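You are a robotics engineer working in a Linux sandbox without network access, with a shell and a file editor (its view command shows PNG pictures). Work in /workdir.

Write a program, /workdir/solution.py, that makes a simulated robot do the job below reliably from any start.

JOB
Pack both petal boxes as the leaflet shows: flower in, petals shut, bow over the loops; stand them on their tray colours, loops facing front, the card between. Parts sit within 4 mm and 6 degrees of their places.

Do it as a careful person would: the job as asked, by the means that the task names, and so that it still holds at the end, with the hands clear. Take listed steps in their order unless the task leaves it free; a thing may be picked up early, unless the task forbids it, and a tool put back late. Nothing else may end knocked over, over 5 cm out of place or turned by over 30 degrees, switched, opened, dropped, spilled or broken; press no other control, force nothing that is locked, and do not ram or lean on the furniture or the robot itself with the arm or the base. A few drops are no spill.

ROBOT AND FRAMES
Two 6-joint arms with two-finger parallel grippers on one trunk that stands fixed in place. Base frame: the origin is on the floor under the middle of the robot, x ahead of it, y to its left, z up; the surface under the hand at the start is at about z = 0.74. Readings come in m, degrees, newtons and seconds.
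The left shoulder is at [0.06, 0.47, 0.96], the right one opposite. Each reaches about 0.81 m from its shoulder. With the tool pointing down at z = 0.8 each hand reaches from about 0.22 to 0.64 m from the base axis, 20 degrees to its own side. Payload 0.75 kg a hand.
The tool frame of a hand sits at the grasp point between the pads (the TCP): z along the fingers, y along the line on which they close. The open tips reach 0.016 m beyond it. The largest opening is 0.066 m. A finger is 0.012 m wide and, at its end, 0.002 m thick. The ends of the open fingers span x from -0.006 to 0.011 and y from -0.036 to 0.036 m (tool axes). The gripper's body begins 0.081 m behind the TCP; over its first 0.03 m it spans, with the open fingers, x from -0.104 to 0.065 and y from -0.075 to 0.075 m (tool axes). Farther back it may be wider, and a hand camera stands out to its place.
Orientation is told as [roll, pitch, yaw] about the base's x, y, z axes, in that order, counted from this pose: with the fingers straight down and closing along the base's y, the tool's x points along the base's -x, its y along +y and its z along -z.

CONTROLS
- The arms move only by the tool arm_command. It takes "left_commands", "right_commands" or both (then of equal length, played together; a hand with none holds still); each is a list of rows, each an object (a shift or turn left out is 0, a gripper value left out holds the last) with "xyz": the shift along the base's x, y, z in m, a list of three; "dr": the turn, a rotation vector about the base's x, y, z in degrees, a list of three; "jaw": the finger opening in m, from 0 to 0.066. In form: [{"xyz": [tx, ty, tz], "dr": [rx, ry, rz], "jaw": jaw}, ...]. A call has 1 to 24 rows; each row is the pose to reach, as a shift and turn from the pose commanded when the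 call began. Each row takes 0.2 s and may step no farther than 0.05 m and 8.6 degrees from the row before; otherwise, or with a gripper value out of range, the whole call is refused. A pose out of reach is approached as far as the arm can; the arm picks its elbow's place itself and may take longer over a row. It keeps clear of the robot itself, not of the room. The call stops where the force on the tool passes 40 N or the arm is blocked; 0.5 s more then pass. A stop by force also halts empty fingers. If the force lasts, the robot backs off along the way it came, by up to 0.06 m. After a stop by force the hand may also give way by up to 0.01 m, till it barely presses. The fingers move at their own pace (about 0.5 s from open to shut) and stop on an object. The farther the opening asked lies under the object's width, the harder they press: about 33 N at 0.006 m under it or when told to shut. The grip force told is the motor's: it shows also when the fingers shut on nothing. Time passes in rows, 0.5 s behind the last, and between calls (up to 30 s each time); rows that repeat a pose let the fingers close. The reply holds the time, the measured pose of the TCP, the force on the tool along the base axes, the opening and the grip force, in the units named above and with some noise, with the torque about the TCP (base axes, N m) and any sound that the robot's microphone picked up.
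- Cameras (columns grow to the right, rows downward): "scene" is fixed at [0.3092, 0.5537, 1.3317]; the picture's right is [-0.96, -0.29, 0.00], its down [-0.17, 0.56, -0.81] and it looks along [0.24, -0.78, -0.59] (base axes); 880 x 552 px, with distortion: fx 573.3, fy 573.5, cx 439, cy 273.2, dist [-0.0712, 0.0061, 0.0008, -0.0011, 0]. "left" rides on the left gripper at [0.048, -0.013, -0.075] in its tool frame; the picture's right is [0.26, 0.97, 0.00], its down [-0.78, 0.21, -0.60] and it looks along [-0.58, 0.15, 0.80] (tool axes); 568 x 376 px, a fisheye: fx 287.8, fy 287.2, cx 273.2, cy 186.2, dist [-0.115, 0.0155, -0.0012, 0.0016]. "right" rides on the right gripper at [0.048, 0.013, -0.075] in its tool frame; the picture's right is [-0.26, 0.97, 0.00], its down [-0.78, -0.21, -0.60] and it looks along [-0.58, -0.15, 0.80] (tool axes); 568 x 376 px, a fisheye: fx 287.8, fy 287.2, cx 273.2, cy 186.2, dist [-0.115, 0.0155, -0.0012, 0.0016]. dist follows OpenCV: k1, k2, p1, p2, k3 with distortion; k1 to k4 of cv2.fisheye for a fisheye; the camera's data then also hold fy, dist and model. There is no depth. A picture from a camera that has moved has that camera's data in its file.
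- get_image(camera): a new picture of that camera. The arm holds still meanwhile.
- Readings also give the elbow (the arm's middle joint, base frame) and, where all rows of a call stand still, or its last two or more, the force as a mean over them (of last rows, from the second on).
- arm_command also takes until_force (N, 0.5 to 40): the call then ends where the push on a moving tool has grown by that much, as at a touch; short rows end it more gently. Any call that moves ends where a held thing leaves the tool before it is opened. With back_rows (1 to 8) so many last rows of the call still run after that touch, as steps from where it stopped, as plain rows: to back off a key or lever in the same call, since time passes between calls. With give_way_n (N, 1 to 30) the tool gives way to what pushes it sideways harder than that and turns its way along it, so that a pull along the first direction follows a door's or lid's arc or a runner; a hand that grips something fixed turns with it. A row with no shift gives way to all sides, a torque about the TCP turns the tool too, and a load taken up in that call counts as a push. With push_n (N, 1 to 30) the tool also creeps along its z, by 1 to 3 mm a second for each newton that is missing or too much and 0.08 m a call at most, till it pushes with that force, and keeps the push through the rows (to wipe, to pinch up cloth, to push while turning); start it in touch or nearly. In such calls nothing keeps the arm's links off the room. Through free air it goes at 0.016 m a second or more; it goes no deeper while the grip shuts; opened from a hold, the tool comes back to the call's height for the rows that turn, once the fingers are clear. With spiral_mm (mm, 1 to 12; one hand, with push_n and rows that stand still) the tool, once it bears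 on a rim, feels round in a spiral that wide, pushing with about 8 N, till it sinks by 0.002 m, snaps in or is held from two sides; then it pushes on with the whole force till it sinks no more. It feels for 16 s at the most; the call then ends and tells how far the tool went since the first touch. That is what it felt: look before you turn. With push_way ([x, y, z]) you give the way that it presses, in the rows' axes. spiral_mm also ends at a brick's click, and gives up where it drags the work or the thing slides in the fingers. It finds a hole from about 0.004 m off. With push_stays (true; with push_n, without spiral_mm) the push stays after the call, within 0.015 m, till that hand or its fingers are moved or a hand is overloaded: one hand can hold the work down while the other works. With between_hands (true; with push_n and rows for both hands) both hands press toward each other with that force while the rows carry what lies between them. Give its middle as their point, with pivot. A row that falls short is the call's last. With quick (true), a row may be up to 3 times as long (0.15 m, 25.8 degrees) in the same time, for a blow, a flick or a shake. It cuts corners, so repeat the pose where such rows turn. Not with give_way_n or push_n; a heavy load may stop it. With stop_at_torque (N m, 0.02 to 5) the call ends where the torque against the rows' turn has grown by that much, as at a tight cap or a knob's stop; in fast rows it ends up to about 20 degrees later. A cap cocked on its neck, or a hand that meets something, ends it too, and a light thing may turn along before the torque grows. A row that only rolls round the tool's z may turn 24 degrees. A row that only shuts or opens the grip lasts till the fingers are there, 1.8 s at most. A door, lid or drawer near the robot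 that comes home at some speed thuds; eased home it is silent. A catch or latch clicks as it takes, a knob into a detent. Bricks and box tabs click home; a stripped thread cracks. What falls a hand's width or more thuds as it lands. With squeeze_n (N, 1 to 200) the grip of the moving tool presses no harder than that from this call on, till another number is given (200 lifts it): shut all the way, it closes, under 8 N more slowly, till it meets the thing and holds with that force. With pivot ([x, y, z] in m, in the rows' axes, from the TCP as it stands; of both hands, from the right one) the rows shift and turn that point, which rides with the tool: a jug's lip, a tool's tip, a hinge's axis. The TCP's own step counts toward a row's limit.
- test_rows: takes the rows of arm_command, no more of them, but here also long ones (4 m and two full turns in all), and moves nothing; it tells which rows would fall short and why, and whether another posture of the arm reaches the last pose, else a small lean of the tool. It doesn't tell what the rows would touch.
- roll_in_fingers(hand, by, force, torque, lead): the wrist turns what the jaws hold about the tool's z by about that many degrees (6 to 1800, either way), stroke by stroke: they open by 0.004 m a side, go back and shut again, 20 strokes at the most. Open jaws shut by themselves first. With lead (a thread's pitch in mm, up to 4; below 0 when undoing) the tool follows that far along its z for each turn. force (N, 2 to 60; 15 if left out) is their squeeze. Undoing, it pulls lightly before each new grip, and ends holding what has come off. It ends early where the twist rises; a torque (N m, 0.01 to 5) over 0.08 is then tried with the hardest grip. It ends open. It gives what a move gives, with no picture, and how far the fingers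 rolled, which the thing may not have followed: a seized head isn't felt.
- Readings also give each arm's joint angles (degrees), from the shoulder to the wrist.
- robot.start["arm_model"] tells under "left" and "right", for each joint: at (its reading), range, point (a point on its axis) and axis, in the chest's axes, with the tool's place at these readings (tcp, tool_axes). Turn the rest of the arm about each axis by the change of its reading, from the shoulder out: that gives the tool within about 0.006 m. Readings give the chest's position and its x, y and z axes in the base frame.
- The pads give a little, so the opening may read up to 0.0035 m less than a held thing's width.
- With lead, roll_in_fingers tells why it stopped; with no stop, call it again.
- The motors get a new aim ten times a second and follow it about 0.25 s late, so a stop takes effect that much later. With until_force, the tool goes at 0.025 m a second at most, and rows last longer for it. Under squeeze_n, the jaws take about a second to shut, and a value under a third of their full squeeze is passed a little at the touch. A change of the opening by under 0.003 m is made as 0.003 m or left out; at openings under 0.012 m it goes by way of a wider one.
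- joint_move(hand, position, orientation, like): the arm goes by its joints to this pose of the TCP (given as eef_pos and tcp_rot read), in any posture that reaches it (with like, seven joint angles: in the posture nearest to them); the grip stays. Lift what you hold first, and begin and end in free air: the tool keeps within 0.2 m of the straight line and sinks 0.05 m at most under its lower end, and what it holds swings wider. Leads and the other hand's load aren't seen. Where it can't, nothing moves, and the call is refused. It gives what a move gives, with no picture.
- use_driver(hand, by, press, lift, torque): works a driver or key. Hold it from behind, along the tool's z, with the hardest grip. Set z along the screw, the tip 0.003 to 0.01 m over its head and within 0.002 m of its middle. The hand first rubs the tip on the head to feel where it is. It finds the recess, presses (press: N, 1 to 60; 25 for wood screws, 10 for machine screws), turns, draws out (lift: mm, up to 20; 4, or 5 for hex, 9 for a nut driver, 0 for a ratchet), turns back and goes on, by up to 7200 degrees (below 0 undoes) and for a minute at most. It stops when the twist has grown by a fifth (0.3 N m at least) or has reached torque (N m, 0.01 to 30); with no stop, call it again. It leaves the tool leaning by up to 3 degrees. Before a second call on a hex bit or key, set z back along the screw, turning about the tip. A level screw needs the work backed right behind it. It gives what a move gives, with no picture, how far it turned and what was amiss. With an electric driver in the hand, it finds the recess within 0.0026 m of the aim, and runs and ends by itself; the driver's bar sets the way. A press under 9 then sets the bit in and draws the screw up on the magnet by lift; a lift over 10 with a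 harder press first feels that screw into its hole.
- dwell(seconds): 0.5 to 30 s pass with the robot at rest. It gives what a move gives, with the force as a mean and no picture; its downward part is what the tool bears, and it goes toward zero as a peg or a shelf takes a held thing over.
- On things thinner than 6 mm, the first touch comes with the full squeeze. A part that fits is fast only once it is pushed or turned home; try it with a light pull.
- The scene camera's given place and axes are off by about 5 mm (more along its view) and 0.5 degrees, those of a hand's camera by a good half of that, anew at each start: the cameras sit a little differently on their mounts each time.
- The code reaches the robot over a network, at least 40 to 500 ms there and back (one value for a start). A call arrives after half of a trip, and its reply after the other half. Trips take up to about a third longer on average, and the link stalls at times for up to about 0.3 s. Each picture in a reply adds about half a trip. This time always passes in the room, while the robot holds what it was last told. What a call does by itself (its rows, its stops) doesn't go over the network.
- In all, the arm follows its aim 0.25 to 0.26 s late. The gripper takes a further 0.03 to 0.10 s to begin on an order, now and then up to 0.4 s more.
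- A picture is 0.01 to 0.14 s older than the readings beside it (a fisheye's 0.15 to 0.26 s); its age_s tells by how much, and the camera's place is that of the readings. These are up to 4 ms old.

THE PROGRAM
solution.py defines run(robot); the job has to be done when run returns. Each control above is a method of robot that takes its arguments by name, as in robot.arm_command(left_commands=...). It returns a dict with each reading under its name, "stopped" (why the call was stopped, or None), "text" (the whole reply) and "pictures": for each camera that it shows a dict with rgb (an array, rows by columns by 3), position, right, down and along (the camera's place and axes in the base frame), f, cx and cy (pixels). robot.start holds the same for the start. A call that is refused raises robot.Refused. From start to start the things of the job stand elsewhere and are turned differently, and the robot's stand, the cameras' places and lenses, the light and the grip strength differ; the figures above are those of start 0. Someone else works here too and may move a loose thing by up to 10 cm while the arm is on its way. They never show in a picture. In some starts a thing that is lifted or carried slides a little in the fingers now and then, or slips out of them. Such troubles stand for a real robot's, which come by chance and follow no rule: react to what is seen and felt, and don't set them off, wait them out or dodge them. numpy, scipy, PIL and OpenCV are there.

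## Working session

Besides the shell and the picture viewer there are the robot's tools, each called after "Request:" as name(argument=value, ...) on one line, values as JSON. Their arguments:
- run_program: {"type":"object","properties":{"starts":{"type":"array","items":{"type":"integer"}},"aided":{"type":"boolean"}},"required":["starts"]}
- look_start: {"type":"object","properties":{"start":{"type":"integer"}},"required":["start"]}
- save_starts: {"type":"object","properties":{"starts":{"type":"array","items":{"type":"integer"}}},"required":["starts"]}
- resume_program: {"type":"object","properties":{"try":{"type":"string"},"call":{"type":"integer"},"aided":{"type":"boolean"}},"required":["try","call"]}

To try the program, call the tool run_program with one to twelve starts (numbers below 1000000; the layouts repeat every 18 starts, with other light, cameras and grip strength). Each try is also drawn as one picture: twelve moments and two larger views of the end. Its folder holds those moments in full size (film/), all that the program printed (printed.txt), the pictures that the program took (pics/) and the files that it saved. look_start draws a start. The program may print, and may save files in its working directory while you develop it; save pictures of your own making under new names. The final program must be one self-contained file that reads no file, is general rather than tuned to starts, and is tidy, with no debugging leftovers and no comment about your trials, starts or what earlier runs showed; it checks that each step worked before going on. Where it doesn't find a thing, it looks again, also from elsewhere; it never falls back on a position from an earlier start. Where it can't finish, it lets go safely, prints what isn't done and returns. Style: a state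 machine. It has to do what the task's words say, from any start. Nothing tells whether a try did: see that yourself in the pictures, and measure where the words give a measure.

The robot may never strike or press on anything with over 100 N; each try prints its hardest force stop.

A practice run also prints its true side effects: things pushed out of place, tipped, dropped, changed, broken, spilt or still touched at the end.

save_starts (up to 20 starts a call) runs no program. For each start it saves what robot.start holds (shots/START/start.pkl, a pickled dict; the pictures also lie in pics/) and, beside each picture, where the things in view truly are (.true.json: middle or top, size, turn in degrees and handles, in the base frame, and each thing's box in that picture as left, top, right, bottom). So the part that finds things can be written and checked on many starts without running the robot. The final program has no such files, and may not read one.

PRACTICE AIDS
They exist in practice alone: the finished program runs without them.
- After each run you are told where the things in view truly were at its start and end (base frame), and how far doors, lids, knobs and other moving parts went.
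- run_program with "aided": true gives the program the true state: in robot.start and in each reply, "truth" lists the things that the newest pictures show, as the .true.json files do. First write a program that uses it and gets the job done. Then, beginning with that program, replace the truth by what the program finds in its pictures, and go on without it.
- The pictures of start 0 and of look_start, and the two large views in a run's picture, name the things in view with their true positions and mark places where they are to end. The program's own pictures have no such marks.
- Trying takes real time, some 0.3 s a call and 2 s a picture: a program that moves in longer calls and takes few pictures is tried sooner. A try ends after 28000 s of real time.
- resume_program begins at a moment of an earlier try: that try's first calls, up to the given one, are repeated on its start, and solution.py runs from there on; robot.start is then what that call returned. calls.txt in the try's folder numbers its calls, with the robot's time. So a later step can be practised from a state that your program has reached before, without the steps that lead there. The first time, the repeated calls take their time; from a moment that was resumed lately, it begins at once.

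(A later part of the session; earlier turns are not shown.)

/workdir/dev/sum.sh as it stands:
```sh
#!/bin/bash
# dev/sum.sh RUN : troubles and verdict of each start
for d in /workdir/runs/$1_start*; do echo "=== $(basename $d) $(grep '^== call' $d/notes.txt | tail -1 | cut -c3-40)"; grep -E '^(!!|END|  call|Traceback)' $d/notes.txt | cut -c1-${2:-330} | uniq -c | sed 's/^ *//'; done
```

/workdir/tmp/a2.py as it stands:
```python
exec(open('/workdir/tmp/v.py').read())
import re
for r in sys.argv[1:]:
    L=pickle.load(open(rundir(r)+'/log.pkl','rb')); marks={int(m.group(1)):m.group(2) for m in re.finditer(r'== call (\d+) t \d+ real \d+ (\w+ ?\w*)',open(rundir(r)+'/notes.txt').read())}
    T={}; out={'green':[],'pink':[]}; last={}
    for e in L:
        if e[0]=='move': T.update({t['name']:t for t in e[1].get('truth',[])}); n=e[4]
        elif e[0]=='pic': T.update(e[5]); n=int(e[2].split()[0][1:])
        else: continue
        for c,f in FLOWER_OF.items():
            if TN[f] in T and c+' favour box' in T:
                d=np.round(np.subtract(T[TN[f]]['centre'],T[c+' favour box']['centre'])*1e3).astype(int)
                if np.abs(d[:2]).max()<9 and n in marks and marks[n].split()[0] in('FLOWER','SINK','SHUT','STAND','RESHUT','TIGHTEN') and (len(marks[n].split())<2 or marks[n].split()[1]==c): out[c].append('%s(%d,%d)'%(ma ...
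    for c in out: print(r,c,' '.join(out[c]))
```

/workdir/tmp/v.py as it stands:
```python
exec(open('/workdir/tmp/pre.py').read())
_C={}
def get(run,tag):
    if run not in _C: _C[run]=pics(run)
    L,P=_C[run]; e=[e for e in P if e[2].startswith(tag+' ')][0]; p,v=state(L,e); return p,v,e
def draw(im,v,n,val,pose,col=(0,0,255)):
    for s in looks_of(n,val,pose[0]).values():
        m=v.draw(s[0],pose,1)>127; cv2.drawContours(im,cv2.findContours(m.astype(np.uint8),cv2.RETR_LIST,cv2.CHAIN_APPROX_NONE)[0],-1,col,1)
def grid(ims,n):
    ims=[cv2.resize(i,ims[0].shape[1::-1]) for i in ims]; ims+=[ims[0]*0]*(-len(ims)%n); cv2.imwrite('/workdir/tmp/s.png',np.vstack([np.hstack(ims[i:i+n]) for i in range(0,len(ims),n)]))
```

Request:
run_program(starts=[126,127,128,129,135,136,137,139,141], aided=true)

```text
start 126: the program ran to its end; ended at 700 s after 407 calls; force stops 0; side effects: none; picture: runs/059_start126/film.png
truly, at the start (base frame, m): wooden favour tray middle [0.557, -0.152, 0.749], turned -61.0 degrees; green favour box middle [0.342, 0.002, 0.74], turned -27.0 degrees; yellow wax rose middle [0.522, 0.126, 0.755], turned 118.0 degrees; ribbon bow middle [0.312, 0.101, 0.746], turned 142.0 degrees; pink favour box middle [0.367, -0.254, 0.74], turned -5.0 degrees; purple wax peony middle [0.341, -0.43, 0.75], turned 173.0 degrees; ribbon bow middle [0.454, -0.451, 0.746], turned 91.0 degrees; greeting card middle [0.631, -0.399, 0.773], turned -58.0 degrees; green box front loop petal middle [0.292, 0.028, 0.757], turned to 72.0 degrees (shut 0.0, open 70.0); green box right petal middle [0.319, -0.043, 0.752], turned to 72.0 degrees (shut 0.0, open 70.0); green box back loop petal middle [0.393, -0.024, 0.757], turned to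 72.0 degrees (shut 0.0, open 70.0); green box left petal middle [0.365, 0.047, 0.752], turned to 72.0 degrees (shut 0.0, open 70.0); pink box right petal middle [0.363, -0.304, 0.752], turned to 72.0 degrees (shut 0.0, open 70.0); pink box front loop petal middle [0.311, -0.249, 0.757], turned to 72.0 degrees (shut 0.0, open 70.0); pink box back loop petal middle [0.424, -0.259, 0.757], turned to 72.0 degrees (shut 0.0, open 70.0); pink box left petal middle [0.372, -0.204, 0.752], turned to 72.0 degrees (shut 0.0, open 70.0)
truly, at the end (base frame, m): wooden favour tray middle [0.342, 0.001, 0.749], turned -89.0 degrees; green favour box middle [0.339, 0.091, 0.746], turned -175.0 degrees; yellow wax rose middle [0.339, 0.091, 0.762], turned 64.0 degrees; ribbon bow middle [0.34, 0.091, 0.81], turned 5.0 degrees; pink favour box middle [0.344, -0.089, 0.746], turned 177.0 degrees; purple wax peony middle [0.343, -0.089, 0.757], turned -130.0 degrees; ribbon bow middle [0.343, -0.089, 0.81], turned 178.0 degrees; greeting card middle [0.342, 0.002, 0.771], turned -87.0 degrees; brass finial middle [0.289, 0.48, 0.755], turned -90.0 degrees; green wax tablet middle [0.409, 0.475, 0.785], turned -90.0 degrees; yellow wax tablet middle [0.409, 0.555, 0.785], turned -90.0 degrees; tablet holder middle [0.449, 0.515, 0.75], turned -90.0 degrees; pink box left petal middle [0.343, -0.116, 0.772], turned to 4.6 degrees (shut 0.0, open 70.0); green box right petal middle [0.337, 0.117, 0.772], turned to 4.8 degrees (shut 0.0, open 70.0); pink box back loop petal middle [0.323, -0.088, 0.779], turned to -0.0 degrees (shut 0.0, open 70.0); green box back loop petal middle [0.318, 0.089, 0.779], turned to -0.0 degrees (shut 0.0, open 70.0)
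truly, parts that move: green box front loop petal turns from 0 (shut) to 70 (open) degrees: 72 at the start, -0 to 72 on the way, -0 at the end; green box right petal turns from 0 (shut) to 70 (open) degrees: 72 at the start, -0 to 73.2 on the way, 4.8 at the end; green box back loop petal turns from 0 (shut) to 70 (open) degrees: 72 at the start, -0 to 72 on the way, -0 at the end; green box left petal turns from 0 (shut) to 70 (open) degrees: 72 at the start, -0 to 84 on the way, 5.2 at the end; pink box right petal turns from 0 (shut) to 70 (open) degrees: 72 at the start, -0 to 84 on the way, 5.2 at the end; pink box front loop petal turns from 0 (shut) to 70 (open) degrees: 72 at the start, -0 to 72 on the way, -0 at the end; pink box back loop petal turns from 0 (shut) to 70 (open) degrees: 72 at the start, -0 to 72 on the way, -0 at the end; pink box left petal turns from 0 (shut) to 70 (open) degrees: 72 at the start, -0 to 73.5 on the way, 4.6 at the end

start 127: the program ran to its end; ended at 633 s after 431 calls; force stops 0; side effects: none; picture: runs/059_start127/film.png
truly, at the start (base frame, m): wooden favour tray middle [0.492, -0.032, 0.749], turned -88.0 degrees; green favour box middle [0.292, 0.112, 0.74], turned 114.0 degrees; yellow wax rose middle [0.465, 0.148, 0.755], turned 100.0 degrees; ribbon bow middle [0.297, 0.232, 0.746], turned -26.0 degrees; pink favour box middle [0.36, -0.079, 0.74], turned -93.0 degrees; purple wax peony middle [0.218, -0.264, 0.75], turned 77.0 degrees; ribbon bow middle [0.267, -0.403, 0.746], turned 141.0 degrees; greeting card middle [0.415, -0.261, 0.773], turned -78.0 degrees; green box front loop petal middle [0.315, 0.06, 0.757], turned to 72.1 degrees (shut 0.0, open 70.0); card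 holder middle [0.415, -0.261, 0.75], turned -78.0 degrees; green box left petal middle [0.246, 0.091, 0.752], turned to 72.2 degrees (shut 0.0, open 70.0); green box back loop petal middle [0.269, 0.164, 0.757], turned to 72.1 degrees (shut 0.0, open 70.0); green box right petal middle [0.338, 0.133, 0.752], turned to 72.2 degrees (shut 0.0, open 70.0); pink box front loop petal middle [0.363, -0.022, 0.757], turned to 72.1 degrees (shut 0.0, open 70.0); pink box back loop petal middle [0.357, -0.136, 0.757], turned to 72.1 degrees (shut 0.0, open 70.0); pink box right petal middle [0.309, -0.076, 0.752], turned to 72.2 degrees (shut 0.0, open 70.0)
truly, at the end (base frame, m): wooden favour tray middle [0.338, -0.006, 0.749], turned -90.0 degrees; green favour box middle [0.338, 0.084, 0.746], turned 4.0 degrees; yellow wax rose middle [0.34, 0.084, 0.762], turned -75.0 degrees; ribbon bow middle [0.337, 0.084, 0.81], turned -177.0 degrees; pink favour box middle [0.337, -0.096, 0.746], turned 176.0 degrees; purple wax peony middle [0.337, -0.096, 0.757], turned 100.0 degrees; ribbon bow middle [0.336, -0.096, 0.81], turned -4.0 degrees; greeting card middle [0.338, -0.006, 0.771], turned -89.0 degrees; green wax tablet middle [0.359, 0.575, 0.785], turned -90.0 degrees; brass finial middle [0.239, 0.58, 0.755], turned -90.0 degrees; pink wax tablet middle [0.439, 0.575, 0.785], turned -90.0 degrees; yellow wax tablet middle [0.359, 0.655, 0.785], turned -90.0 degrees; tablet holder middle [0.399, 0.615, 0.75], turned -90.0 degrees; card holder middle [0.414, -0.261, 0.75], turned -78.0 degrees; blue wax tablet middle [0.439, 0.655, 0.785], turned -90.0 degrees; pink box left petal middle [0.335, -0.123, 0.772], turned to 4.8 degrees (shut 0.0, open 70.0)
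truly, parts that move: green box front loop petal turns from 0 (shut) to 70 (open) degrees: 72.1 at the start, -0 to 72.1 on the way, -0 at the end; green box left petal turns from 0 (shut) to 70 (open) degrees: 72.2 at the start, -0 to 73 on the way, 5.5 at the end; green box back loop petal turns from 0 (shut) to 70 (open) degrees: 72.1 at the start, -0 to 75.5 on the way, -0 at the end; green box right petal turns from 0 (shut) to 70 (open) degrees: 72.2 at the start, -0 to 84 on the way, 4.3 at the end; pink box front loop petal turns from 0 (shut) to 70 (open) degrees: 72.1 at the start, -0 to 72.1 on the way, -0 at the end; pink box back loop petal turns from 0 (shut) to 70 (open) degrees: 72.1 at the start, -0 to 72.1 on the way, -0 at the end; pink box right petal turns from 0 (shut) to 70 (open) degrees: 72.2 at the start, -0 to 84 on the way, 5 at the end; pink box left petal turns from 0 (shut) to 70 (open) degrees: 72.2 at the start, -0 to 73.3 on the way, 4.8 at the end

start 128: the program ran to its end; ended at 741 s after 424 calls; force stops 0; side effects: none; picture: runs/059_start128/film.png
truly, at the start (base frame, m): wooden favour tray middle [0.494, -0.03, 0.749], turned -90.0 degrees; green favour box middle [0.343, 0.115, 0.74], turned 18.0 degrees; yellow wax rose middle [0.437, 0.32, 0.755], turned 142.0 degrees; ribbon bow middle [0.369, 0.027, 0.746], turned -159.0 degrees; pink favour box middle [0.303, -0.093, 0.74], turned 171.0 degrees; purple wax peony middle [0.377, -0.043, 0.75], turned 18.0 degrees; ribbon bow middle [0.287, -0.26, 0.746], turned -86.0 degrees; greeting card middle [0.477, -0.262, 0.773], turned -110.0 degrees; green box back loop petal middle [0.397, 0.132, 0.757], turned to 72.1 degrees (shut 0.0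, open 70.0); green box left petal middle [0.327, 0.163, 0.752], turned to 72.2 degrees (shut 0.0, open 70.0); green box right petal middle [0.358, 0.067, 0.752], turned to 72.2 degrees (shut 0.0, open 70.0); green box front loop petal middle [0.288, 0.097, 0.757], turned to 72.1 degrees (shut 0.0, open 70.0); pink box right petal middle [0.311, -0.043, 0.752], turned to 72.2 degrees (shut 0.0, open 70.0); pink box front loop petal middle [0.36, -0.102, 0.757], turned to 72.1 degrees (shut 0.0, open 70.0); pink box left petal middle [0.296, -0.143, 0.752], turned to 72.2 degrees (shut 0.0, open 70.0); pink box back loop petal middle [0.247, -0.085, 0.757], turned to 72.1 degrees (shut 0.0, open 70.0)
truly, at the end (base frame, m): wooden favour tray middle [0.333, 0.002, 0.749], turned -89.0 degrees; green favour box middle [0.332, 0.092, 0.746], turned -175.0 degrees; yellow wax rose middle [0.332, 0.092, 0.762], turned 89.0 degrees; ribbon bow middle [0.333, 0.092, 0.81], turned 5.0 degrees; pink favour box middle [0.334, -0.088, 0.746], turned -3.0 degrees; purple wax peony middle [0.335, -0.088, 0.757], turned 73.0 degrees; ribbon bow middle [0.333, -0.088, 0.81], turned -3.0 degrees; greeting card middle [0.333, 0.003, 0.771], turned -88.0 degrees; green wax tablet middle [0.359, 0.575, 0.785], turned -90.0 degrees; pink wax tablet middle [0.439, 0.575, 0.785], turned -90.0 degrees; tablet holder middle [0.399, 0.615, 0.75], turned -90.0 degrees; blue wax tablet middle [0.439, 0.655, 0.785], turned -90.0 degrees; card holder middle [0.478, -0.263, 0.75], turned -110.0 degrees; green box right petal middle [0.329, 0.118, 0.772], turned to 5.2 degrees (shut 0.0, open 70.0); pink box right petal middle [0.333, -0.115, 0.772], turned to 5.5 degrees (shut 0.0, open 70.0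); green box back loop petal middle [0.31, 0.09, 0.779], turned to -0.0 degrees (shut 0.0, open 70.0)
truly, parts that move: green box back loop petal turns from 0 (shut) to 70 (open) degrees: 72.1 at the start, -0 to 72.1 on the way, -0 at the end; green box left petal turns from 0 (shut) to 70 (open) degrees: 72.2 at the start, -0 to 84 on the way, 5.2 at the end; green box right petal turns from 0 (shut) to 70 (open) degrees: 72.2 at the start, -0 to 72.8 on the way, 5.2 at the end; green box front loop petal turns from 0 (shut) to 70 (open) degrees: 72.1 at the start, -0 to 72.1 on the way, -0 at the end; pink box right petal turns from 0 (shut) to 70 (open) degrees: 72.2 at the start, -0 to 73.2 on the way, 5.5 at the end; pink box front loop petal turns from 0 (shut) to 70 (open) degrees: 72.1 at the start, -0 to 72.1 on the way, -0 at the end; pink box left petal turns from 0 (shut) to 70 (open) degrees: 72.2 at the start, -0 to 84 on the way, 4.3 at the end; pink box back loop petal turns from 0 (shut) to 70 (open) degrees: 72.1 at the start, -0 to 72.1 on the way, -0 at the end

start 129: the program ran to its end; ended at 661 s after 431 calls; force stops 0; side effects: none; picture: runs/059_start129/film.png
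truly, at the start (base frame, m): wooden favour tray middle [0.494, -0.023, 0.749], turned -95.0 degrees; green favour box middle [0.306, 0.024, 0.74], turned -69.0 degrees; yellow wax rose middle [0.447, 0.285, 0.755], turned -87.0 degrees; ribbon bow middle [0.355, 0.15, 0.746], turned -103.0 degrees; pink favour box middle [0.377, -0.151, 0.74], turned -25.0 degrees; purple wax peony middle [0.427, -0.308, 0.75], turned -86.0 degrees; ribbon bow middle [0.291, -0.333, 0.746], turned 29.0 degrees; greeting card middle [0.512, -0.321, 0.773], turned -96.0 degrees; pink box right petal middle [0.355, -0.197, 0.752], turned to 72.2 degrees (shut 0.0, open 70.0); pink box back loop petal middle [0.428, -0.175, 0.757], turned to 72.1 degrees (shut 0.0, open 70.0); pink box front loop petal middle [0.325, -0.127, 0.757], turned to 72.1 degrees (shut 0.0, open 70.0); pink box left petal middle [0.398, -0.106, 0.752], turned to 72.2 degrees (shut 0.0, open 70.0); green box front loop petal middle [0.285, 0.077, 0.757], turned to 72.1 degrees (shut 0.0, open 70.0); green box left petal middle [0.353, 0.042, 0.752], turned to 72.2 degrees (shut 0.0, open 70.0); green box back loop petal middle [0.326, -0.029, 0.757], turned to 72.1 degrees (shut 0.0, open 70.0); green box right petal middle [0.259, 0.006, 0.752], turned to 72.2 degrees (shut 0.0, open 70.0)
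truly, at the end (base frame, m): wooden favour tray middle [0.331, 0.0, 0.749], turned -90.0 degrees; green favour box middle [0.331, 0.09, 0.746], turned -176.0 degrees; yellow wax rose middle [0.331, 0.089, 0.762], turned -174.0 degrees; ribbon bow middle [0.332, 0.09, 0.81], turned -176.0 degrees; pink favour box middle [0.33, -0.09, 0.746], turned 176.0 degrees; purple wax peony middle [0.329, -0.09, 0.757], turned -31.0 degrees; ribbon bow middle [0.329, -0.09, 0.81], turned 176.0 degrees; greeting card middle [0.331, 0.001, 0.771], turned -89.0 degrees; green wax tablet middle [0.359, 0.575, 0.785], turned -90.0 degrees; brass finial middle [0.239, 0.58, 0.755], turned -90.0 degrees; pink wax tablet middle [0.439, 0.575, 0.785], turned -90.0 degrees; tablet holder middle [0.399, 0.615, 0.75], turned -90.0 degrees; blue wax tablet middle [0.439, 0.655, 0.785], turned -90.0 degrees; card holder middle [0.509, -0.321, 0.75], turned -97.0 degrees; green box right petal middle [0.329, 0.116, 0.772], turned to 4.5 degrees (shut 0.0, open 70.0); pink box left petal middle [0.328, -0.117, 0.772], turned to 5.2 degrees (shut 0.0, open 70.0)
truly, parts that move: pink box right petal turns from 0 (shut) to 70 (open) degrees: 72.2 at the start, -0 to 84 on the way, 4.6 at the end; pink box back loop petal turns from 0 (shut) to 70 (open) degrees: 72.1 at the start, -0 to 72.1 on the way, -0 at the end; pink box front loop petal turns from 0 (shut) to 70 (open) degrees: 72.1 at the start, -0 to 72.1 on the way, -0 at the end; pink box left petal turns from 0 (shut) to 70 (open) degrees: 72.2 at the start, -0 to 73 on the way, 5.2 at the end; green box front loop petal turns from 0 (shut) to 70 (open) degrees: 72.1 at the start, -0 to 72.1 on the way, -0 at the end; green box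 left petal turns from 0 (shut) to 70 (open) degrees: 72.2 at the start, -0 to 84 on the way, 5.3 at the end; green box back loop petal turns from 0 (shut) to 70 (open) degrees: 72.1 at the start, -0 to 72.1 on the way, -0 at the end; green box right petal turns from 0 (shut) to 70 (open) degrees: 72.2 at the start, -0 to 72.4 on the way, 4.5 at the end

start 135: the program ran to its end; ended at 600 s after 388 calls; force stops 0; side effects: none; picture: runs/059_start135/film.png
truly, at the start (base frame, m): wooden favour tray middle [0.51, -0.004, 0.749], turned -80.0 degrees; green favour box middle [0.374, -0.015, 0.74], turned 61.0 degrees; yellow wax rose middle [0.258, 0.172, 0.755], turned -19.0 degrees; ribbon bow middle [0.438, 0.282, 0.746], turned 169.0 degrees; pink favour box middle [0.398, -0.227, 0.74], turned 99.0 degrees; purple wax peony middle [0.394, -0.398, 0.75], turned -135.0 degrees; ribbon bow middle [0.259, -0.261, 0.746], turned 107.0 degrees; greeting card middle [0.519, -0.218, 0.773], turned -95.0 degrees; green box back loop petal middle [0.401, 0.035, 0.757], turned to 72.1 degrees (shut 0.0, open 70.0); pink box front loop petal middle [0.407, -0.283, 0.757], turned to 72.1 degrees (shut 0.0, open 70.0); green box left petal middle [0.33, 0.01, 0.752], turned to 72.2 degrees (shut 0.0, open 70.0); pink box right petal middle [0.448, -0.219, 0.752], turned to 72.2 degrees (shut 0.0, open 70.0); green box front loop petal middle [0.346, -0.065, 0.757], turned to 72.1 degrees (shut 0.0, open 70.0); green box right petal middle [0.418, -0.039, 0.752], turned to 72.2 degrees (shut 0.0, open 70.0); pink box left petal middle [0.348, -0.235, 0.752], turned to 72.2 degrees (shut 0.0, open 70.0); card holder middle [0.519, -0.218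, 0.75], turned -95.0 degrees
truly, at the end (base frame, m): wooden favour tray middle [0.327, -0.005, 0.749], turned -89.0 degrees; green favour box middle [0.326, 0.085, 0.746], turned -175.0 degrees; yellow wax rose middle [0.328, 0.085, 0.762], turned -77.0 degrees; ribbon bow middle [0.325, 0.084, 0.81], turned 5.0 degrees; pink favour box middle [0.329, -0.096, 0.746], turned 177.0 degrees; purple wax peony middle [0.328, -0.095, 0.757], turned -79.0 degrees; ribbon bow middle [0.328, -0.095, 0.81], turned 177.0 degrees; greeting card middle [0.328, -0.005, 0.771], turned -88.0 degrees; green wax tablet middle [0.359, 0.575, 0.785], turned -90.0 degrees; pink wax tablet middle [0.439, 0.575, 0.785], turned -90.0 degrees; tablet holder middle [0.399, 0.615, 0.75], turned -90.0 degrees; blue wax tablet middle [0.439, 0.655, 0.785], turned -90.0 degrees; green box right petal middle [0.324, 0.111, 0.772], turned to 4.9 degrees (shut 0.0, open 70.0); pink box left petal middle [0.328, -0.122, 0.772], turned to 4.4 degrees (shut 0.0, open 70.0); card holder middle [0.517, -0.218, 0.75], turned -95.0 degrees; pink box back loop petal middle [0.308, -0.094, 0.779], turned to -0.0 degrees (shut 0.0, open 70.0)
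truly, parts that move: green box back loop petal turns from 0 (shut) to 70 (open) degrees: 72.1 at the start, -0 to 72.1 on the way, -0 at the end; pink box front loop petal turns from 0 (shut) to 70 (open) degrees: 72.1 at the start, -0 to 72.1 on the way, -0 at the end; green box left petal turns from 0 (shut) to 70 (open) degrees: 72.2 at the start, -0 to 84 on the way, 4.8 at the end; pink box right petal turns from 0 (shut) to 70 (open) degrees: 72.2 at the start, -0 to 84 on the way, 5.4 at the end; green box front loop petal turns from 0 (shut) to 70 (open) degrees: 72.1 at the start, -0 to 72.1 on the way, -0 at the end; green box right petal turns from 0 (shut) to 70 (open) degrees: 72.2 at the start, -0 to 73 on the way, 4.9 at the end; pink box left petal turns from 0 (shut) to 70 (open) degrees: 72.2 at the start, -0 to 84 on the way, 4.4 at the end; pink box back loop petal turns from 0 (shut) to 70 (open) degrees: 72.1 at the start, -0 to 72.1 on the way, -0 at the end

start 136: the program ran to its end; ended at 771 s after 424 calls; force stops 0; side effects: none; picture: runs/059_start136/film.png
truly, at the start (base frame, m): wooden favour tray middle [0.572, -0.06, 0.749], turned -103.0 degrees; green favour box middle [0.41, 0.061, 0.74], turned -173.0 degrees; yellow wax rose middle [0.477, 0.335, 0.755], turned -32.0 degrees; ribbon bow middle [0.602, 0.183, 0.746], turned -80.0 degrees; pink favour box middle [0.413, -0.065, 0.74], turned -145.0 degrees; purple wax peony middle [0.31, -0.331, 0.75], turned 143.0 degrees; ribbon bow middle [0.44, -0.406, 0.746], turned 143.0 degrees; greeting card middle [0.652, -0.321, 0.773], turned -62.0 degrees; green box back loop petal middle [0.354, 0.054, 0.757], turned to 72.1 degrees (shut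 0.0, open 70.0); green box right petal middle [0.404, 0.111, 0.752], turned to 72.2 degrees (shut 0.0, open 70.0); green box left petal middle [0.416, 0.011, 0.752], turned to 72.2 degrees (shut 0.0, open 70.0); green box front loop petal middle [0.466, 0.068, 0.757], turned to 72.1 degrees (shut 0.0, open 70.0); pink box right petal middle [0.384, -0.024, 0.752], turned to 72.2 degrees (shut 0.0, open 70.0); pink box front loop petal middle [0.46, -0.033, 0.757], turned to 72.1 degrees (shut 0.0, open 70.0); pink box back loop petal middle [0.366, -0.098, 0.757], turned to 72.1 degrees (shut 0.0, open 70.0); pink box left petal middle [0.442, -0.107, 0.752], turned to 72.2 degrees (shut 0.0, open 70.0)
truly, at the end (base frame, m): wooden favour tray middle [0.332, -0.003, 0.749], turned -90.0 degrees; green favour box middle [0.332, 0.087, 0.746], turned 4.0 degrees; ribbon bow middle [0.331, 0.086, 0.81], turned -176.0 degrees; pink favour box middle [0.332, -0.093, 0.746], turned -4.0 degrees; ribbon bow middle [0.331, -0.093, 0.81], turned -4.0 degrees; greeting card middle [0.332, -0.003, 0.771], turned -89.0 degrees; green wax tablet middle [0.409, 0.575, 0.785], turned -90.0 degrees; yellow wax tablet middle [0.409, 0.655, 0.785], turned -90.0 degrees; tablet holder middle [0.449, 0.615, 0.75], turned -90.0 degrees; blue wax tablet middle [0.489, 0.655, 0.785], turned -90.0 degrees; pink box right petal middle [0.33, -0.12, 0.772], turned to 4.9 degrees (shut 0.0, open 70.0); green box left petal middle [0.331, 0.113, 0.772], turned to 5.5 degrees (shut 0.0, open 70.0); pink box front loop petal middle [0.311, -0.092, 0.779], turned to -0.0 degrees (shut 0.0, open 70.0); pink box back loop petal middle [0.353, -0.095, 0.779], turned to -0.0 degrees (shut 0.0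, open 70.0); green box front loop petal middle [0.311, 0.085, 0.779], turned to -0.0 degrees (shut 0.0, open 70.0); green box back loop petal middle [0.354, 0.088, 0.779], turned to -0.0 degrees (shut 0.0, open 70.0)
truly, parts that move: green box back loop petal turns from 0 (shut) to 70 (open) degrees: 72.1 at the start, -0 to 72.1 on the way, -0 at the end; green box right petal turns from 0 (shut) to 70 (open) degrees: 72.2 at the start, -0 to 84 on the way, 4.3 at the end; green box left petal turns from 0 (shut) to 70 (open) degrees: 72.2 at the start, -0 to 73 on the way, 5.5 at the end; green box front loop petal turns from 0 (shut) to 70 (open) degrees: 72.1 at the start, -0 to 72.1 on the way, -0 at the end; pink box right petal turns from 0 (shut) to 70 (open) degrees: 72.2 at the start, -0 to 73.3 on the way, 4.9 at the end; pink box front loop petal turns from 0 (shut) to 70 (open) degrees: 72.1 at the start, -0 to 72.1 on the way, -0 at the end; pink box back loop petal turns from 0 (shut) to 70 (open) degrees: 72.1 at the start, -0 to 72.2 on the way, -0 at the end; pink box left petal turns from 0 (shut) to 70 (open) degrees: 72.2 at the start, -0 to 84 on the way, 4.8 at the end

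start 137: the program ran to its end; ended at 706 s after 459 calls; force stops 0; side effects: none; picture: runs/059_start137/film.png
truly, at the start (base frame, m): wooden favour tray middle [0.504, 0.009, 0.749], turned 76.0 degrees; green favour box middle [0.311, 0.022, 0.74], turned -178.0 degrees; yellow wax rose middle [0.442, 0.359, 0.755], turned 98.0 degrees; ribbon bow middle [0.307, 0.285, 0.746], turned 158.0 degrees; pink favour box middle [0.377, -0.188, 0.74], turned -109.0 degrees; purple wax peony middle [0.497, -0.184, 0.75], turned 145.0 degrees; ribbon bow middle [0.385, -0.343, 0.746], turned -123.0 degrees; greeting card middle [0.518, -0.306, 0.773], turned -90.0 degrees; green box right petal middle [0.309, 0.072, 0.752], turned to 72.2 degrees (shut 0.0, open 70.0); green box front loop petal middle [0.368, 0.024, 0.757], turned to 72.1 degrees (shut 0.0, open 70.0); green box back loop petal middle [0.254, 0.02, 0.757], turned to 72.1 degrees (shut 0.0, open 70.0); green box left petal middle [0.313, -0.028, 0.752], turned to 72.2 degrees (shut 0.0, open 70.0); pink box right petal middle [0.329, -0.172, 0.752], turned to 72.2 degrees (shut 0.0, open 70.0); pink box front loop petal middle [0.395, -0.135, 0.757], turned to 72.1 degrees (shut 0.0, open 70.0); pink box back loop petal middle [0.358, -0.242, 0.757], turned to 72.1 degrees (shut 0.0, open 70.0); pink box left petal middle [0.424, -0.205, 0.752], turned to 72.2 degrees (shut 0.0, open 70.0)
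truly, at the end (base frame, m): wooden favour tray middle [0.337, -0.003, 0.749], turned 89.0 degrees; green favour box middle [0.336, -0.093, 0.746], turned -5.0 degrees; yellow wax rose middle [0.336, -0.092, 0.762], turned -178.0 degrees; ribbon bow middle [0.338, 0.087, 0.81], turned 3.0 degrees; pink favour box middle [0.338, 0.087, 0.746], turned 3.0 degrees; ribbon bow middle [0.337, -0.093, 0.81], turned -5.0 degrees; greeting card middle [0.337, -0.003, 0.771], turned -90.0 degrees; green wax tablet middle [0.359, 0.575, 0.785], turned -90.0 degrees; brass finial middle [0.239, 0.58, 0.755], turned -90.0 degrees; pink wax tablet middle [0.439, 0.575, 0.785], turned -90.0 degrees; yellow wax tablet middle [0.359, 0.655, 0.785], turned -90.0 degrees; tablet holder middle [0.399, 0.615, 0.75], turned -90.0 degrees; blue wax tablet middle [0.439, 0.655, 0.785], turned -90.0 degrees; card holder middle [0.517, -0.306, 0.75], turned -90.0 degrees; green box right petal middle [0.334, -0.119, 0.772], turned to 5.2 degrees (shut 0.0, open 70.0); pink box left petal middle [0.337, 0.114, 0.772], turned to 5.0 degrees (shut 0.0, open 70.0)
truly, parts that move: green box right petal turns from 0 (shut) to 70 (open) degrees: 72.2 at the start, -0 to 73.3 on the way, 5.2 at the end; green box front loop petal turns from 0 (shut) to 70 (open) degrees: 72.1 at the start, -0 to 72.1 on the way, -0 at the end; green box back loop petal turns from 0 (shut) to 70 (open) degrees: 72.1 at the start, -0 to 72.1 on the way, -0 at the end; green box left petal turns from 0 (shut) to 70 (open) degrees: 72.2 at the start, -0 to 84 on the way, 4.7 at the end; pink box right petal turns from 0 (shut) to 70 (open) degrees: 72.2 at the start, -0 to 84 on the way, 4.8 at the end; pink box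 front loop petal turns from 0 (shut) to 70 (open) degrees: 72.1 at the start, -0 to 72.1 on the way, -0 at the end; pink box back loop petal turns from 0 (shut) to 70 (open) degrees: 72.1 at the start, -0 to 72.1 on the way, -0 at the end; pink box left petal turns from 0 (shut) to 70 (open) degrees: 72.2 at the start, -0 to 84 on the way, 5 at the end

start 139: the program ran to its end; ended at 722 s after 442 calls; force stops 0; side effects: none; picture: runs/059_start139/film.png
truly, at the start (base frame, m): wooden favour tray middle [0.473, -0.048, 0.749], turned -81.0 degrees; green favour box middle [0.283, 0.049, 0.74], turned -90.0 degrees; yellow wax rose middle [0.554, 0.172, 0.755], turned 83.0 degrees; ribbon bow middle [0.311, 0.233, 0.746], turned 119.0 degrees; pink favour box middle [0.345, -0.138, 0.74], turned -7.0 degrees; purple wax peony middle [0.262, -0.308, 0.75], turned -2.0 degrees; ribbon bow middle [0.268, -0.214, 0.746], turned -7.0 degrees; greeting card middle [0.433, -0.258, 0.773], turned -92.0 degrees; green box front loop petal middle [0.283, 0.105, 0.757], turned to 72.1 degrees (shut 0.0, open 70.0); green box right petal middle [0.233, 0.049, 0.752], turned to 72.2 degrees (shut 0.0, open 70.0); green box left petal middle [0.333, 0.049, 0.752], turned to 72.2 degrees (shut 0.0, open 70.0); green box back loop petal middle [0.283, -0.008, 0.757], turned to 72.1 degrees (shut 0.0, open 70.0); pink box right petal middle [0.339, -0.188, 0.752], turned to 72.0 degrees (shut 0.0, open 70.0); pink box back loop petal middle [0.401, -0.145, 0.757], turned to 72.0 degrees (shut 0.0, open 70.0); pink box front loop petal middle [0.289, -0.132, 0.757], turned to 72.0 degrees (shut 0.0, open 70.0); card holder middle [0.433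, -0.258, 0.75], turned -92.0 degrees
truly, at the end (base frame, m): wooden favour tray middle [0.333, -0.009, 0.749], turned -91.0 degrees; green favour box middle [0.334, 0.081, 0.746], turned -177.0 degrees; yellow wax rose middle [0.334, 0.081, 0.762], turned 27.0 degrees; ribbon bow middle [0.335, 0.081, 0.81], turned 3.0 degrees; pink favour box middle [0.332, -0.099, 0.746], turned 175.0 degrees; purple wax peony middle [0.33, -0.096, 0.757], turned 143.0 degrees; ribbon bow middle [0.33, -0.098, 0.81], turned 175.0 degrees; greeting card middle [0.333, -0.008, 0.771], turned -89.0 degrees; green wax tablet middle [0.359, 0.575, 0.785], turned -90.0 degrees; pink wax tablet middle [0.439, 0.575, 0.785], turned -90.0 degrees; tablet holder middle [0.399, 0.615, 0.75], turned -90.0 degrees; blue wax tablet middle [0.439, 0.655, 0.785], turned -90.0 degrees; card holder middle [0.432, -0.258, 0.75], turned -92.0 degrees; pink box left petal middle [0.329, -0.125, 0.772], turned to 5.2 degrees (shut 0.0, open 70.0); green box right petal middle [0.332, 0.108, 0.772], turned to 4.8 degrees (shut 0.0, open 70.0); pink box back loop petal middle [0.31, -0.097, 0.779], turned to -0.0 degrees (shut 0.0, open 70.0)
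truly, parts that move: green box front loop petal turns from 0 (shut) to 70 (open) degrees: 72.1 at the start, -0 to 72.1 on the way, -0 at the end; green box right petal turns from 0 (shut) to 70 (open) degrees: 72.2 at the start, -0 to 72.2 on the way, 4.8 at the end; green box left petal turns from 0 (shut) to 70 (open) degrees: 72.2 at the start, -0 to 84 on the way, 4.9 at the end; green box back loop petal turns from 0 (shut) to 70 (open) degrees: 72.1 at the start, -0 to 72.1 on the way, -0 at the end; pink box right petal turns from 0 (shut) to 70 (open) degrees: 72 at the start, -0 to 84 on the way, 4.6 at the end; pink box back loop petal turns from 0 (shut) to 70 (open) degrees: 72 at the start, -0 to 72 on the way, -0 at the end; pink box front loop petal turns from 0 (shut) to 70 (open) degrees: 72 at the start, -0 to 72 on the way, -0 at the end; pink box left petal turns from 0 (shut) to 70 (open) degrees: 72 at the start, -0 to 73.1 on the way, 5.2 at the end

start 141: the program ran to its end; ended at 715 s after 435 calls; force stops 0; side effects: favour green left is still touched; picture: runs/059_start141/film.png
truly, at the start (base frame, m): wooden favour tray middle [0.594, -0.03, 0.749], turned -90.0 degrees; green favour box middle [0.326, -0.006, 0.74], turned -100.0 degrees; yellow wax rose middle [0.476, -0.049, 0.755], turned 175.0 degrees; ribbon bow middle [0.463, 0.188, 0.746], turned -11.0 degrees; pink favour box middle [0.463, -0.158, 0.74], turned -157.0 degrees; purple wax peony middle [0.443, -0.294, 0.75], turned -14.0 degrees; ribbon bow middle [0.352, -0.14, 0.746], turned -84.0 degrees; greeting card middle [0.584, -0.303, 0.773], turned -111.0 degrees; pink box left petal middle [0.482, -0.205, 0.752], turned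 to 72.2 degrees (shut 0.0, open 70.0); pink box back loop petal middle [0.411, -0.18, 0.757], turned to 72.1 degrees (shut 0.0, open 70.0); card holder middle [0.584, -0.303, 0.75], turned -111.0 degrees; pink box front loop petal middle [0.515, -0.136, 0.757], turned to 72.1 degrees (shut 0.0, open 70.0); pink box right petal middle [0.444, -0.112, 0.752], turned to 72.2 degrees (shut 0.0, open 70.0); green box front loop petal middle [0.335, 0.05, 0.757], turned to 72.1 degrees (shut 0.0, open 70.0); green box right petal middle [0.276, 0.002, 0.752], turned to 72.2 degrees (shut 0.0, open 70.0); green box left petal middle [0.376, -0.015, 0.752], turned to 72.2 degrees (shut 0.0, open 70.0)
truly, at the end (base frame, m): wooden favour tray middle [0.336, 0.001, 0.749], turned -92.0 degrees; green favour box middle [0.339, 0.089, 0.746], turned -2.0 degrees; yellow wax rose middle [0.339, 0.09, 0.761], turned 53.0 degrees; ribbon bow middle [0.341, 0.09, 0.81], turned 178.0 degrees; pink favour box middle [0.334, -0.087, 0.746], turned -92.0 degrees; purple wax peony middle [0.334, -0.087, 0.757], turned -39.0 degrees; ribbon bow middle [0.333, -0.086, 0.81], turned -92.0 degrees; greeting card middle [0.584, -0.303, 0.773], turned -111.0 degrees; green box back loop petal middle [0.361, 0.088, 0.779], turned to -0.0 degrees (shut 0.0, open 70.0); pink box back loop petal middle [0.334, -0.109, 0.779], turned to -0.0 degrees (shut 0.0, open 70.0); green box front loop petal middle [0.318, 0.09, 0.779], turned to -0.0 degrees (shut 0.0, open 70.0); pink box front loop petal middle [0.335, -0.066, 0.779], turned to -0.0 degrees (shut 0.0, open 70.0); green box right petal middle [0.338, 0.064, 0.772], turned to 1.1 degrees (shut 0.0, open 70.0); pink box right petal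 middle [0.299, -0.086, 0.771], turned to 26.2 degrees (shut 0.0, open 70.0); green box left petal middle [0.341, 0.123, 0.771], turned to 21.9 degrees (shut 0.0, open 70.0); pink box left petal middle [0.36, -0.088, 0.772], turned to 2.9 degrees (shut 0.0, open 70.0)
truly, parts that move: pink box left petal turns from 0 (shut) to 70 (open) degrees: 72.2 at the start, -0 to 84 on the way, 2.9 at the end; pink box back loop petal turns from 0 (shut) to 70 (open) degrees: 72.1 at the start, -0 to 72.1 on the way, -0 at the end; pink box front loop petal turns from 0 (shut) to 70 (open) degrees: 72.1 at the start, -0 to 72.1 on the way, -0 at the end; pink box right petal turns from 0 (shut) to 70 (open) degrees: 72.2 at the start, -0 to 72.7 on the way, 26.2 at the end; green box front loop petal turns from 0 (shut) to 70 (open) degrees: 72.1 at the start, -0 to 72.1 on the way, -0 at the end; green box right petal turns from 0 (shut) to 70 (open) degrees: 72.2 at the start, -0 to 84 on the way, 1.1 at the end; green box left petal turns from 0 (shut) to 70 (open) degrees: 72.2 at the start, -0 to 84 on the way, 21.9 at the end; green box back loop petal turns from 0 (shut) to 70 (open) degrees: 72.1 at the start, -0 to 72.1 on the way, -0 at the end
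STAND: a move was stopped: stopped in row 8 (right hand): the held thing left the tool; the commanded pose is now the measured one
STAND: a move was stopped: stopped in row 5 (right hand): the held thing left the tool; the commanded pose is now the measured one
STAND: a move was stopped: stopped in row 11 (left hand): the force on the tool changed by as much as was asked; the commanded pose now lies on the row's line, as far along as the tool got
STAND: a move was stopped: stopped in row 11 (left hand): the force on the tool changed by as much as was asked; the commanded pose now lies on the row's line, as far along as the tool got
STAND: a move was stopped: stopped in row 10 (left hand): the force on the tool changed by as much as was asked; the commanded pose now lies on the row's line, as far along as the tool got
```

```bash
cd /workdir; dev/sum.sh 059 300 | grep -v "^1 !! STAND\|^===.*FINISH" | cut -c1-300; python3 tmp/a2.py 59:139; sed -n '/BOW pink/,$p' runs/059_start141/notes.txt | cut -c1-210 | grep -v "real.* \(SURVEY\|CLEAR\|FETCH_TRAY\) " | head -50
```

```text
1 END tray [0.342, 0.001] -89 | g [0, -1] z6 yaw 4 tilt 0 [-0.0, 5.2, -0.0, 4.8] fl [0, 0] z16 t0 bow [0, 1] z64 y0 t4 | p [0, 0] z6 yaw -4 tilt 0 [-0.0, 4.6, -0.0, 5.2] fl [0, -1] z11 t0 bow [0, -1] z64 y1 t3 | card [-1, 0] z31 y2 t0
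1 END tray [0.338, -0.006] -90 | g [0, 0] z6 yaw 4 tilt 0 [-0.0, 5.5, -0.0, 4.3] fl [0, 2] z16 t0 bow [0, -1] z64 y-1 t3 | p [0, -1] z6 yaw -4 tilt 0 [-0.0, 4.8, -0.0, 5.0] fl [0, 0] z11 t0 bow [0, -1] z64 y0 t4 | card [0, 0] z31 y1 t0
1 END tray [0.333, 0.002] -89 | g [0, 1] z6 yaw 4 tilt 0 [-0.0, 5.2, -0.0, 5.2] fl [0, 0] z16 t0 bow [0, 1] z64 y0 t3 | p [0, -1] z6 yaw -4 tilt 0 [-0.0, 4.3, -0.0, 5.5] fl [0, 1] z11 t0 bow [0, -1] z64 y0 t4 | card [-1, 0] z31 y1 t0
1 END tray [0.331, 0.0] -90 | g [0, 0] z6 yaw 4 tilt 0 [-0.0, 5.3, -0.0, 4.5] fl [1, 0] z16 t0 bow [0, 1] z64 y0 t4 | p [0, -1] z6 yaw -4 tilt 0 [-0.0, 5.2, -0.0, 4.6] fl [0, -1] z11 t0 bow [0, -1] z64 y0 t3 | card [-1, 0] z31 y1 t0
1 END tray [0.327, -0.005] -89 | g [0, 1] z6 yaw 4 tilt 0 [-0.0, 4.8, -0.0, 4.9] fl [0, 2] z16 t0 bow [1, -1] z64 y0 t4 | p [1, 0] z6 yaw -4 tilt 0 [-0.0, 4.4, -0.0, 5.4] fl [-1, -1] z11 t0 bow [-1, -1] z64 y0 t4 | card [0, 1] z31 y1 t0
1 END tray [0.332, -0.003] -90 | g [0, 0] z6 yaw 4 tilt 0 [-0.0, 5.5, -0.0, 4.3] fl [1, 1] z16 t0 bow [1, -1] z64 y0 t4 | p [0, 0] z6 yaw -4 tilt 0 [-0.0, 4.8, -0.0, 4.9] fl [-1, 0] z11 t0 bow [0, -1] z64 y0 t3 | card [0, 0] z31 y1 t0
1 END tray [0.337, -0.003] 89 | g [0, -1] z6 yaw -4 tilt 0 [-0.0, 4.7, -0.0, 5.2] fl [1, 0] z16 t0 bow [0, -1] z64 y0 t4 | p [0, 1] z6 yaw 4 tilt 0 [-0.0, 5.0, -0.0, 4.8] fl [0, 0] z11 t0 bow [0, 0] z64 y0 t1 | card [0, 0] z31 y1 t0
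1 END tray [0.333, -0.009] -91 | g [0, -1] z6 yaw 4 tilt 0 [-0.0, 4.9, -0.0, 4.8] fl [0, 0] z16 t0 bow [0, 1] z64 y0 t4 | p [0, 1] z6 yaw -4 tilt 0 [-0.0, 5.2, -0.0, 4.6] fl [-3, -2] z11 t0 bow [-1, -2] z64 y0 t4 | card [-1, 0] z31 y2 t0
=== 059_start141  call 434 t 715 real 1053 STAND  -> FI
1   call 359 stopped stopped in row 8 (right hand): the held thing left the tool; the commanded pose is now the measured one {'stopped in row 8 (right hand)': 'the held thing left the tool; the commanded pose is now the measured one'}
1   call 384 stopped stopped in row 5 (right hand): the held thing left the tool; the commanded pose is now the measured one {'stopped in row 5 (right hand)': 'the held thing left the tool; the commanded pose is now the measured one'}
1   call 402 stopped stopped in row 11 (left hand): the force on the tool changed by as much as was asked; the commanded pose now lies on the row's line, as far along as the tool got {'stopped in row 11 (left hand)': "the force on the tool changed by as much as was asked; the commanded pose now lies
1   call 418 stopped stopped in row 11 (left hand): the force on the tool changed by as much as was asked; the commanded pose now lies on the row's line, as far along as the tool got {'stopped in row 11 (left hand)': "the force on the tool changed by as much as was asked; the commanded pose now lies
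1   call 434 stopped stopped in row 10 (left hand): the force on the tool changed by as much as was asked; the commanded pose now lies on the row's line, as far along as the tool got {'stopped in row 10 (left hand)': "the force on the tool changed by as much as was asked; the commanded pose now lies
1 END tray [0.336, 0.001] -92 | g [2, 0] z6 yaw 0 tilt 1 [-0.0, 21.9, -0.0, 1.1] fl [-1, 0] z15 t1 bow [0, 2] z64 y0 t4 | p [-2, 1] z6 yaw -90 tilt 0 [-0.0, 2.9, -0.0, 26.2] fl [0, 0] z11 t0 bow [-1, -1] z64 y0 t4 | card [295, 258] z33 y-19 t0
59:139 green FLOWE(0,1) SINK(1,0) SHUT(1,0) STAND(0,0) TIGHT(0,0)
59:139 pink FLOWE(0,0) SINK(2,1) SHUT(2,2) STAND(-1,2) TIGHT(-2,3)
== call 327 t 524 real 755 BOW pink -> STAND
  c331 r first bow: fit 97 sight 97 sur 1 [333.5 -90.4 804.   85.7  -2.   -1.1] true [331 -88 810] yaw -96.0 tilt 1.0 
  c334 l second bow: fit 85 sight 98 sur 0 [337.9  89.6 804.  -88.2   1.   -0.6] true [338  91 810] yaw -89.0 tilt 0.0 
  G c342 t550 g [4.5 7.4] true [-0.0, 4.5, -0.0, 7.3] yaw 91.0 -87.8 tray [0.335, 0.001] -92.0 hand [337.4  93.9 783.4] card 0 fl [-1.  0.]
  G c344 t552 p [7.  5.4] true [-0.0, 7.0, -0.0, 5.3] yaw -96.0 84.0 tray [0.335, 0.001] -92.0 hand [332.6 -94.4 783.5] card 0 fl [-1.  0.]
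  c353 l green box: fit 42 sight 46 sur 2 [ -3.2   0.9 -37.4 179.8  -0.7   0.4  -0.3   3.   -0.4   7.5] true [337  91 767] yaw -2.0 tilt 0.0 [-0.0, -0.0, -0.0, -0.0]
  call 359 stopped stopped in row 8 (right hand): the held thing left the tool; the commanded pose is now the measured one {'stopped in row 8 (right hand)': 'the held thing left the tool; the commanded pose is 
!! STAND: a move was stopped: stopped in row 8 (right hand): the held thing left the tool; the commanded pose is now the measured one
== call 359 t 574 real 839 STAND  -> RECOVER
== call 369 t 591 real 865 RECOVER  -> SURVEY
  c373 r first bow: fit 89 sight 81 sur 3 [334.1 -89.8 804.   91.4  -0.2  -0.7] true [333 -87 810] yaw -91.0 tilt 3.0 
  c373 r pink box: fit 38 sight 73 sur 3 [333.5 -89.8 746.   96.4   0.   -0.    1.4  13.6   1.5  10.9] true [333 -88 746] yaw -91.0 tilt 0.0 [-0.0, 4.6, -0.0, 17.0]
  c376 l second bow: fit 88 sight 86 sur 1 [338.6  88.8 804.  177.6  -1.6  -0.5] true [339  90 810] yaw 178.0 tilt 4.0 
  c376 l green box: fit 70 sight 44 sur 1 [338.3  88.7 746.  178.3   0.   -0.   -0.4   8.8   0.8   5.3] true [338  90 746] yaw -2.0 tilt 0.0 [-0.0, 18.8, -0.0, 10.9]
  call 384 stopped stopped in row 5 (right hand): the held thing left the tool; the commanded pose is now the measured one {'stopped in row 5 (right hand)': 'the held thing left the tool; the commanded pose is 
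!! STAND: a move was stopped: stopped in row 5 (right hand): the held thing left the tool; the commanded pose is now the measured one
== call 384 t 618 real 912 STAND  -> RECOVER
== call 394 t 635 real 937 RECOVER  -> SURVEY
  c398 r first bow: fit 96 sight 94 sur 1 [335.6 -89.1 804.   89.6  -1.8  -1.2] true [335 -86 810] yaw -92.0 tilt 4.0 
  c398 r pink box: fit 78 sight 78 sur 8 [334.7 -89.1 746.   88.6  -0.   -0.    2.4  22.6   0.   10.5] true [335 -87 746] yaw -92.0 tilt 0.0 [-0.0, 1.4, -0.0, 27.4]
  c401 l second bow: fit 93 sight 91 sur 0 [338.9  88.2 804.  178.2  -0.2  -0.5] true [339  89 810] yaw 178.0 tilt 4.0 
  c401 l green box: fit 81 sight 37 sur 1 [339.   87.9 746.  177.6   0.    0.    0.2   1.6   0.   -0.5] true [338  90 746] yaw -2.0 tilt 0.0 [-0.0, 24.7, -0.0, 4.7]
  call 402 stopped stopped in row 11 (left hand): the force on the tool changed by as much as was asked; the commanded pose now lies on the row's line, as far along as the tool got {'stopped in row 11 (left han
!! STAND: a move was stopped: stopped in row 11 (left hand): the force on the tool changed by as much as was asked; the commanded pose now lies on the row's line, as far along as the tool got
== call 402 t 652 real 963 STAND  -> RECOVER
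== call 410 t 667 real 981 RECOVER  -> SURVEY
  c414 r first bow: fit 98 sight 98 sur 1 [335.  -88.9 804.   89.4  -1.9  -1.4] true [333 -87 810] yaw -92.0 tilt 2.0 
  c414 r pink box: fit 82 sight 78 sur 1 [334.9 -88.8 746.   88.4  -0.   -0.    2.7  24.9  -0.9   7.7] true [335 -87 746] yaw -92.0 tilt 0.0 [-0.0, 1.7, -0.0, 27.1]
  c417 l second bow: fit 92 sight 93 sur 0 [339.5  87.8 804.  178.   -0.9  -0.6] true [340  89 810] yaw 178.0 tilt 4.0 
  c417 l green box: fit 83 sight 42 sur 0 [339.3  87.8 746.  177.7   0.   -0.    0.5   2.6  -0.1  -0.4] true [338  89 746] yaw -2.0 tilt 0.0 [-0.0, 27.0, -0.0, 1.3]
  call 418 stopped stopped in row 11 (left hand): the force on the tool changed by as much as was asked; the commanded pose now lies on the row's line, as far along as the tool got {'stopped in row 11 (left han
!! STAND: a move was stopped: stopped in row 11 (left hand): the force on the tool changed by as much as was asked; the commanded pose now lies on the row's line, as far along as the tool got
== call 418 t 684 real 1006 STAND  -> RECOVER
== call 426 t 699 real 1027 RECOVER  -> SURVEY
  c430 r first bow: fit 98 sight 99 sur 1 [334.6 -88.6 804.   89.2  -2.6  -1.2] true [332 -86 810] yaw -92.0 tilt 4.0 
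  c430 r pink box: fit 82 sight 81 sur 1 [334.9 -88.6 746.   88.2  -0.   -0.    2.3  26.2  -1.6   5.2] true [334 -87 746] yaw -92.0 tilt 0.0 [-0.0, 2.8, -0.0, 26.2]
  c433 l second bow: fit 94 sight 94 sur 0 [340.   87.7 804.  178.3  -0.5  -0.3] true [340  89 810] yaw 178.0 tilt 4.0 
  c433 l green box: fit 74 sight 39 sur 0 [339.8  87.8 746.  177.8   0.   -0.    0.3   2.3   0.6  -0.4] true [339  89 746] yaw -2.0 tilt 0.0 [-0.0, 27.4, -0.0, 1.4]
  call 434 stopped stopped in row 10 (left hand): the force on the tool changed by as much as was asked; the commanded pose now lies on the row's line, as far along as the tool got {'stopped in row 10 (left han
!! STAND: a move was stopped: stopped in row 10 (left hand): the force on the tool changed by as much as was asked; the commanded pose now lies on the row's line, as far along as the tool got
== call 434 t 715 real 1053 STAND  -> FINISH
END tray [0.336, 0.001] -92 | g [2, 0] z6 yaw 0 tilt 1 [-0.0, 21.9, -0.0, 1.1] fl [-1, 0] z15 t1 bow [0, 2] z64 y0 t4 | p [-2, 1] z6 yaw -90 tilt 0 [-0.0, 2.9, -0.0, 26.2] fl [0, 0] z11 t0 bow [-1, -1] z64 y0 t
```

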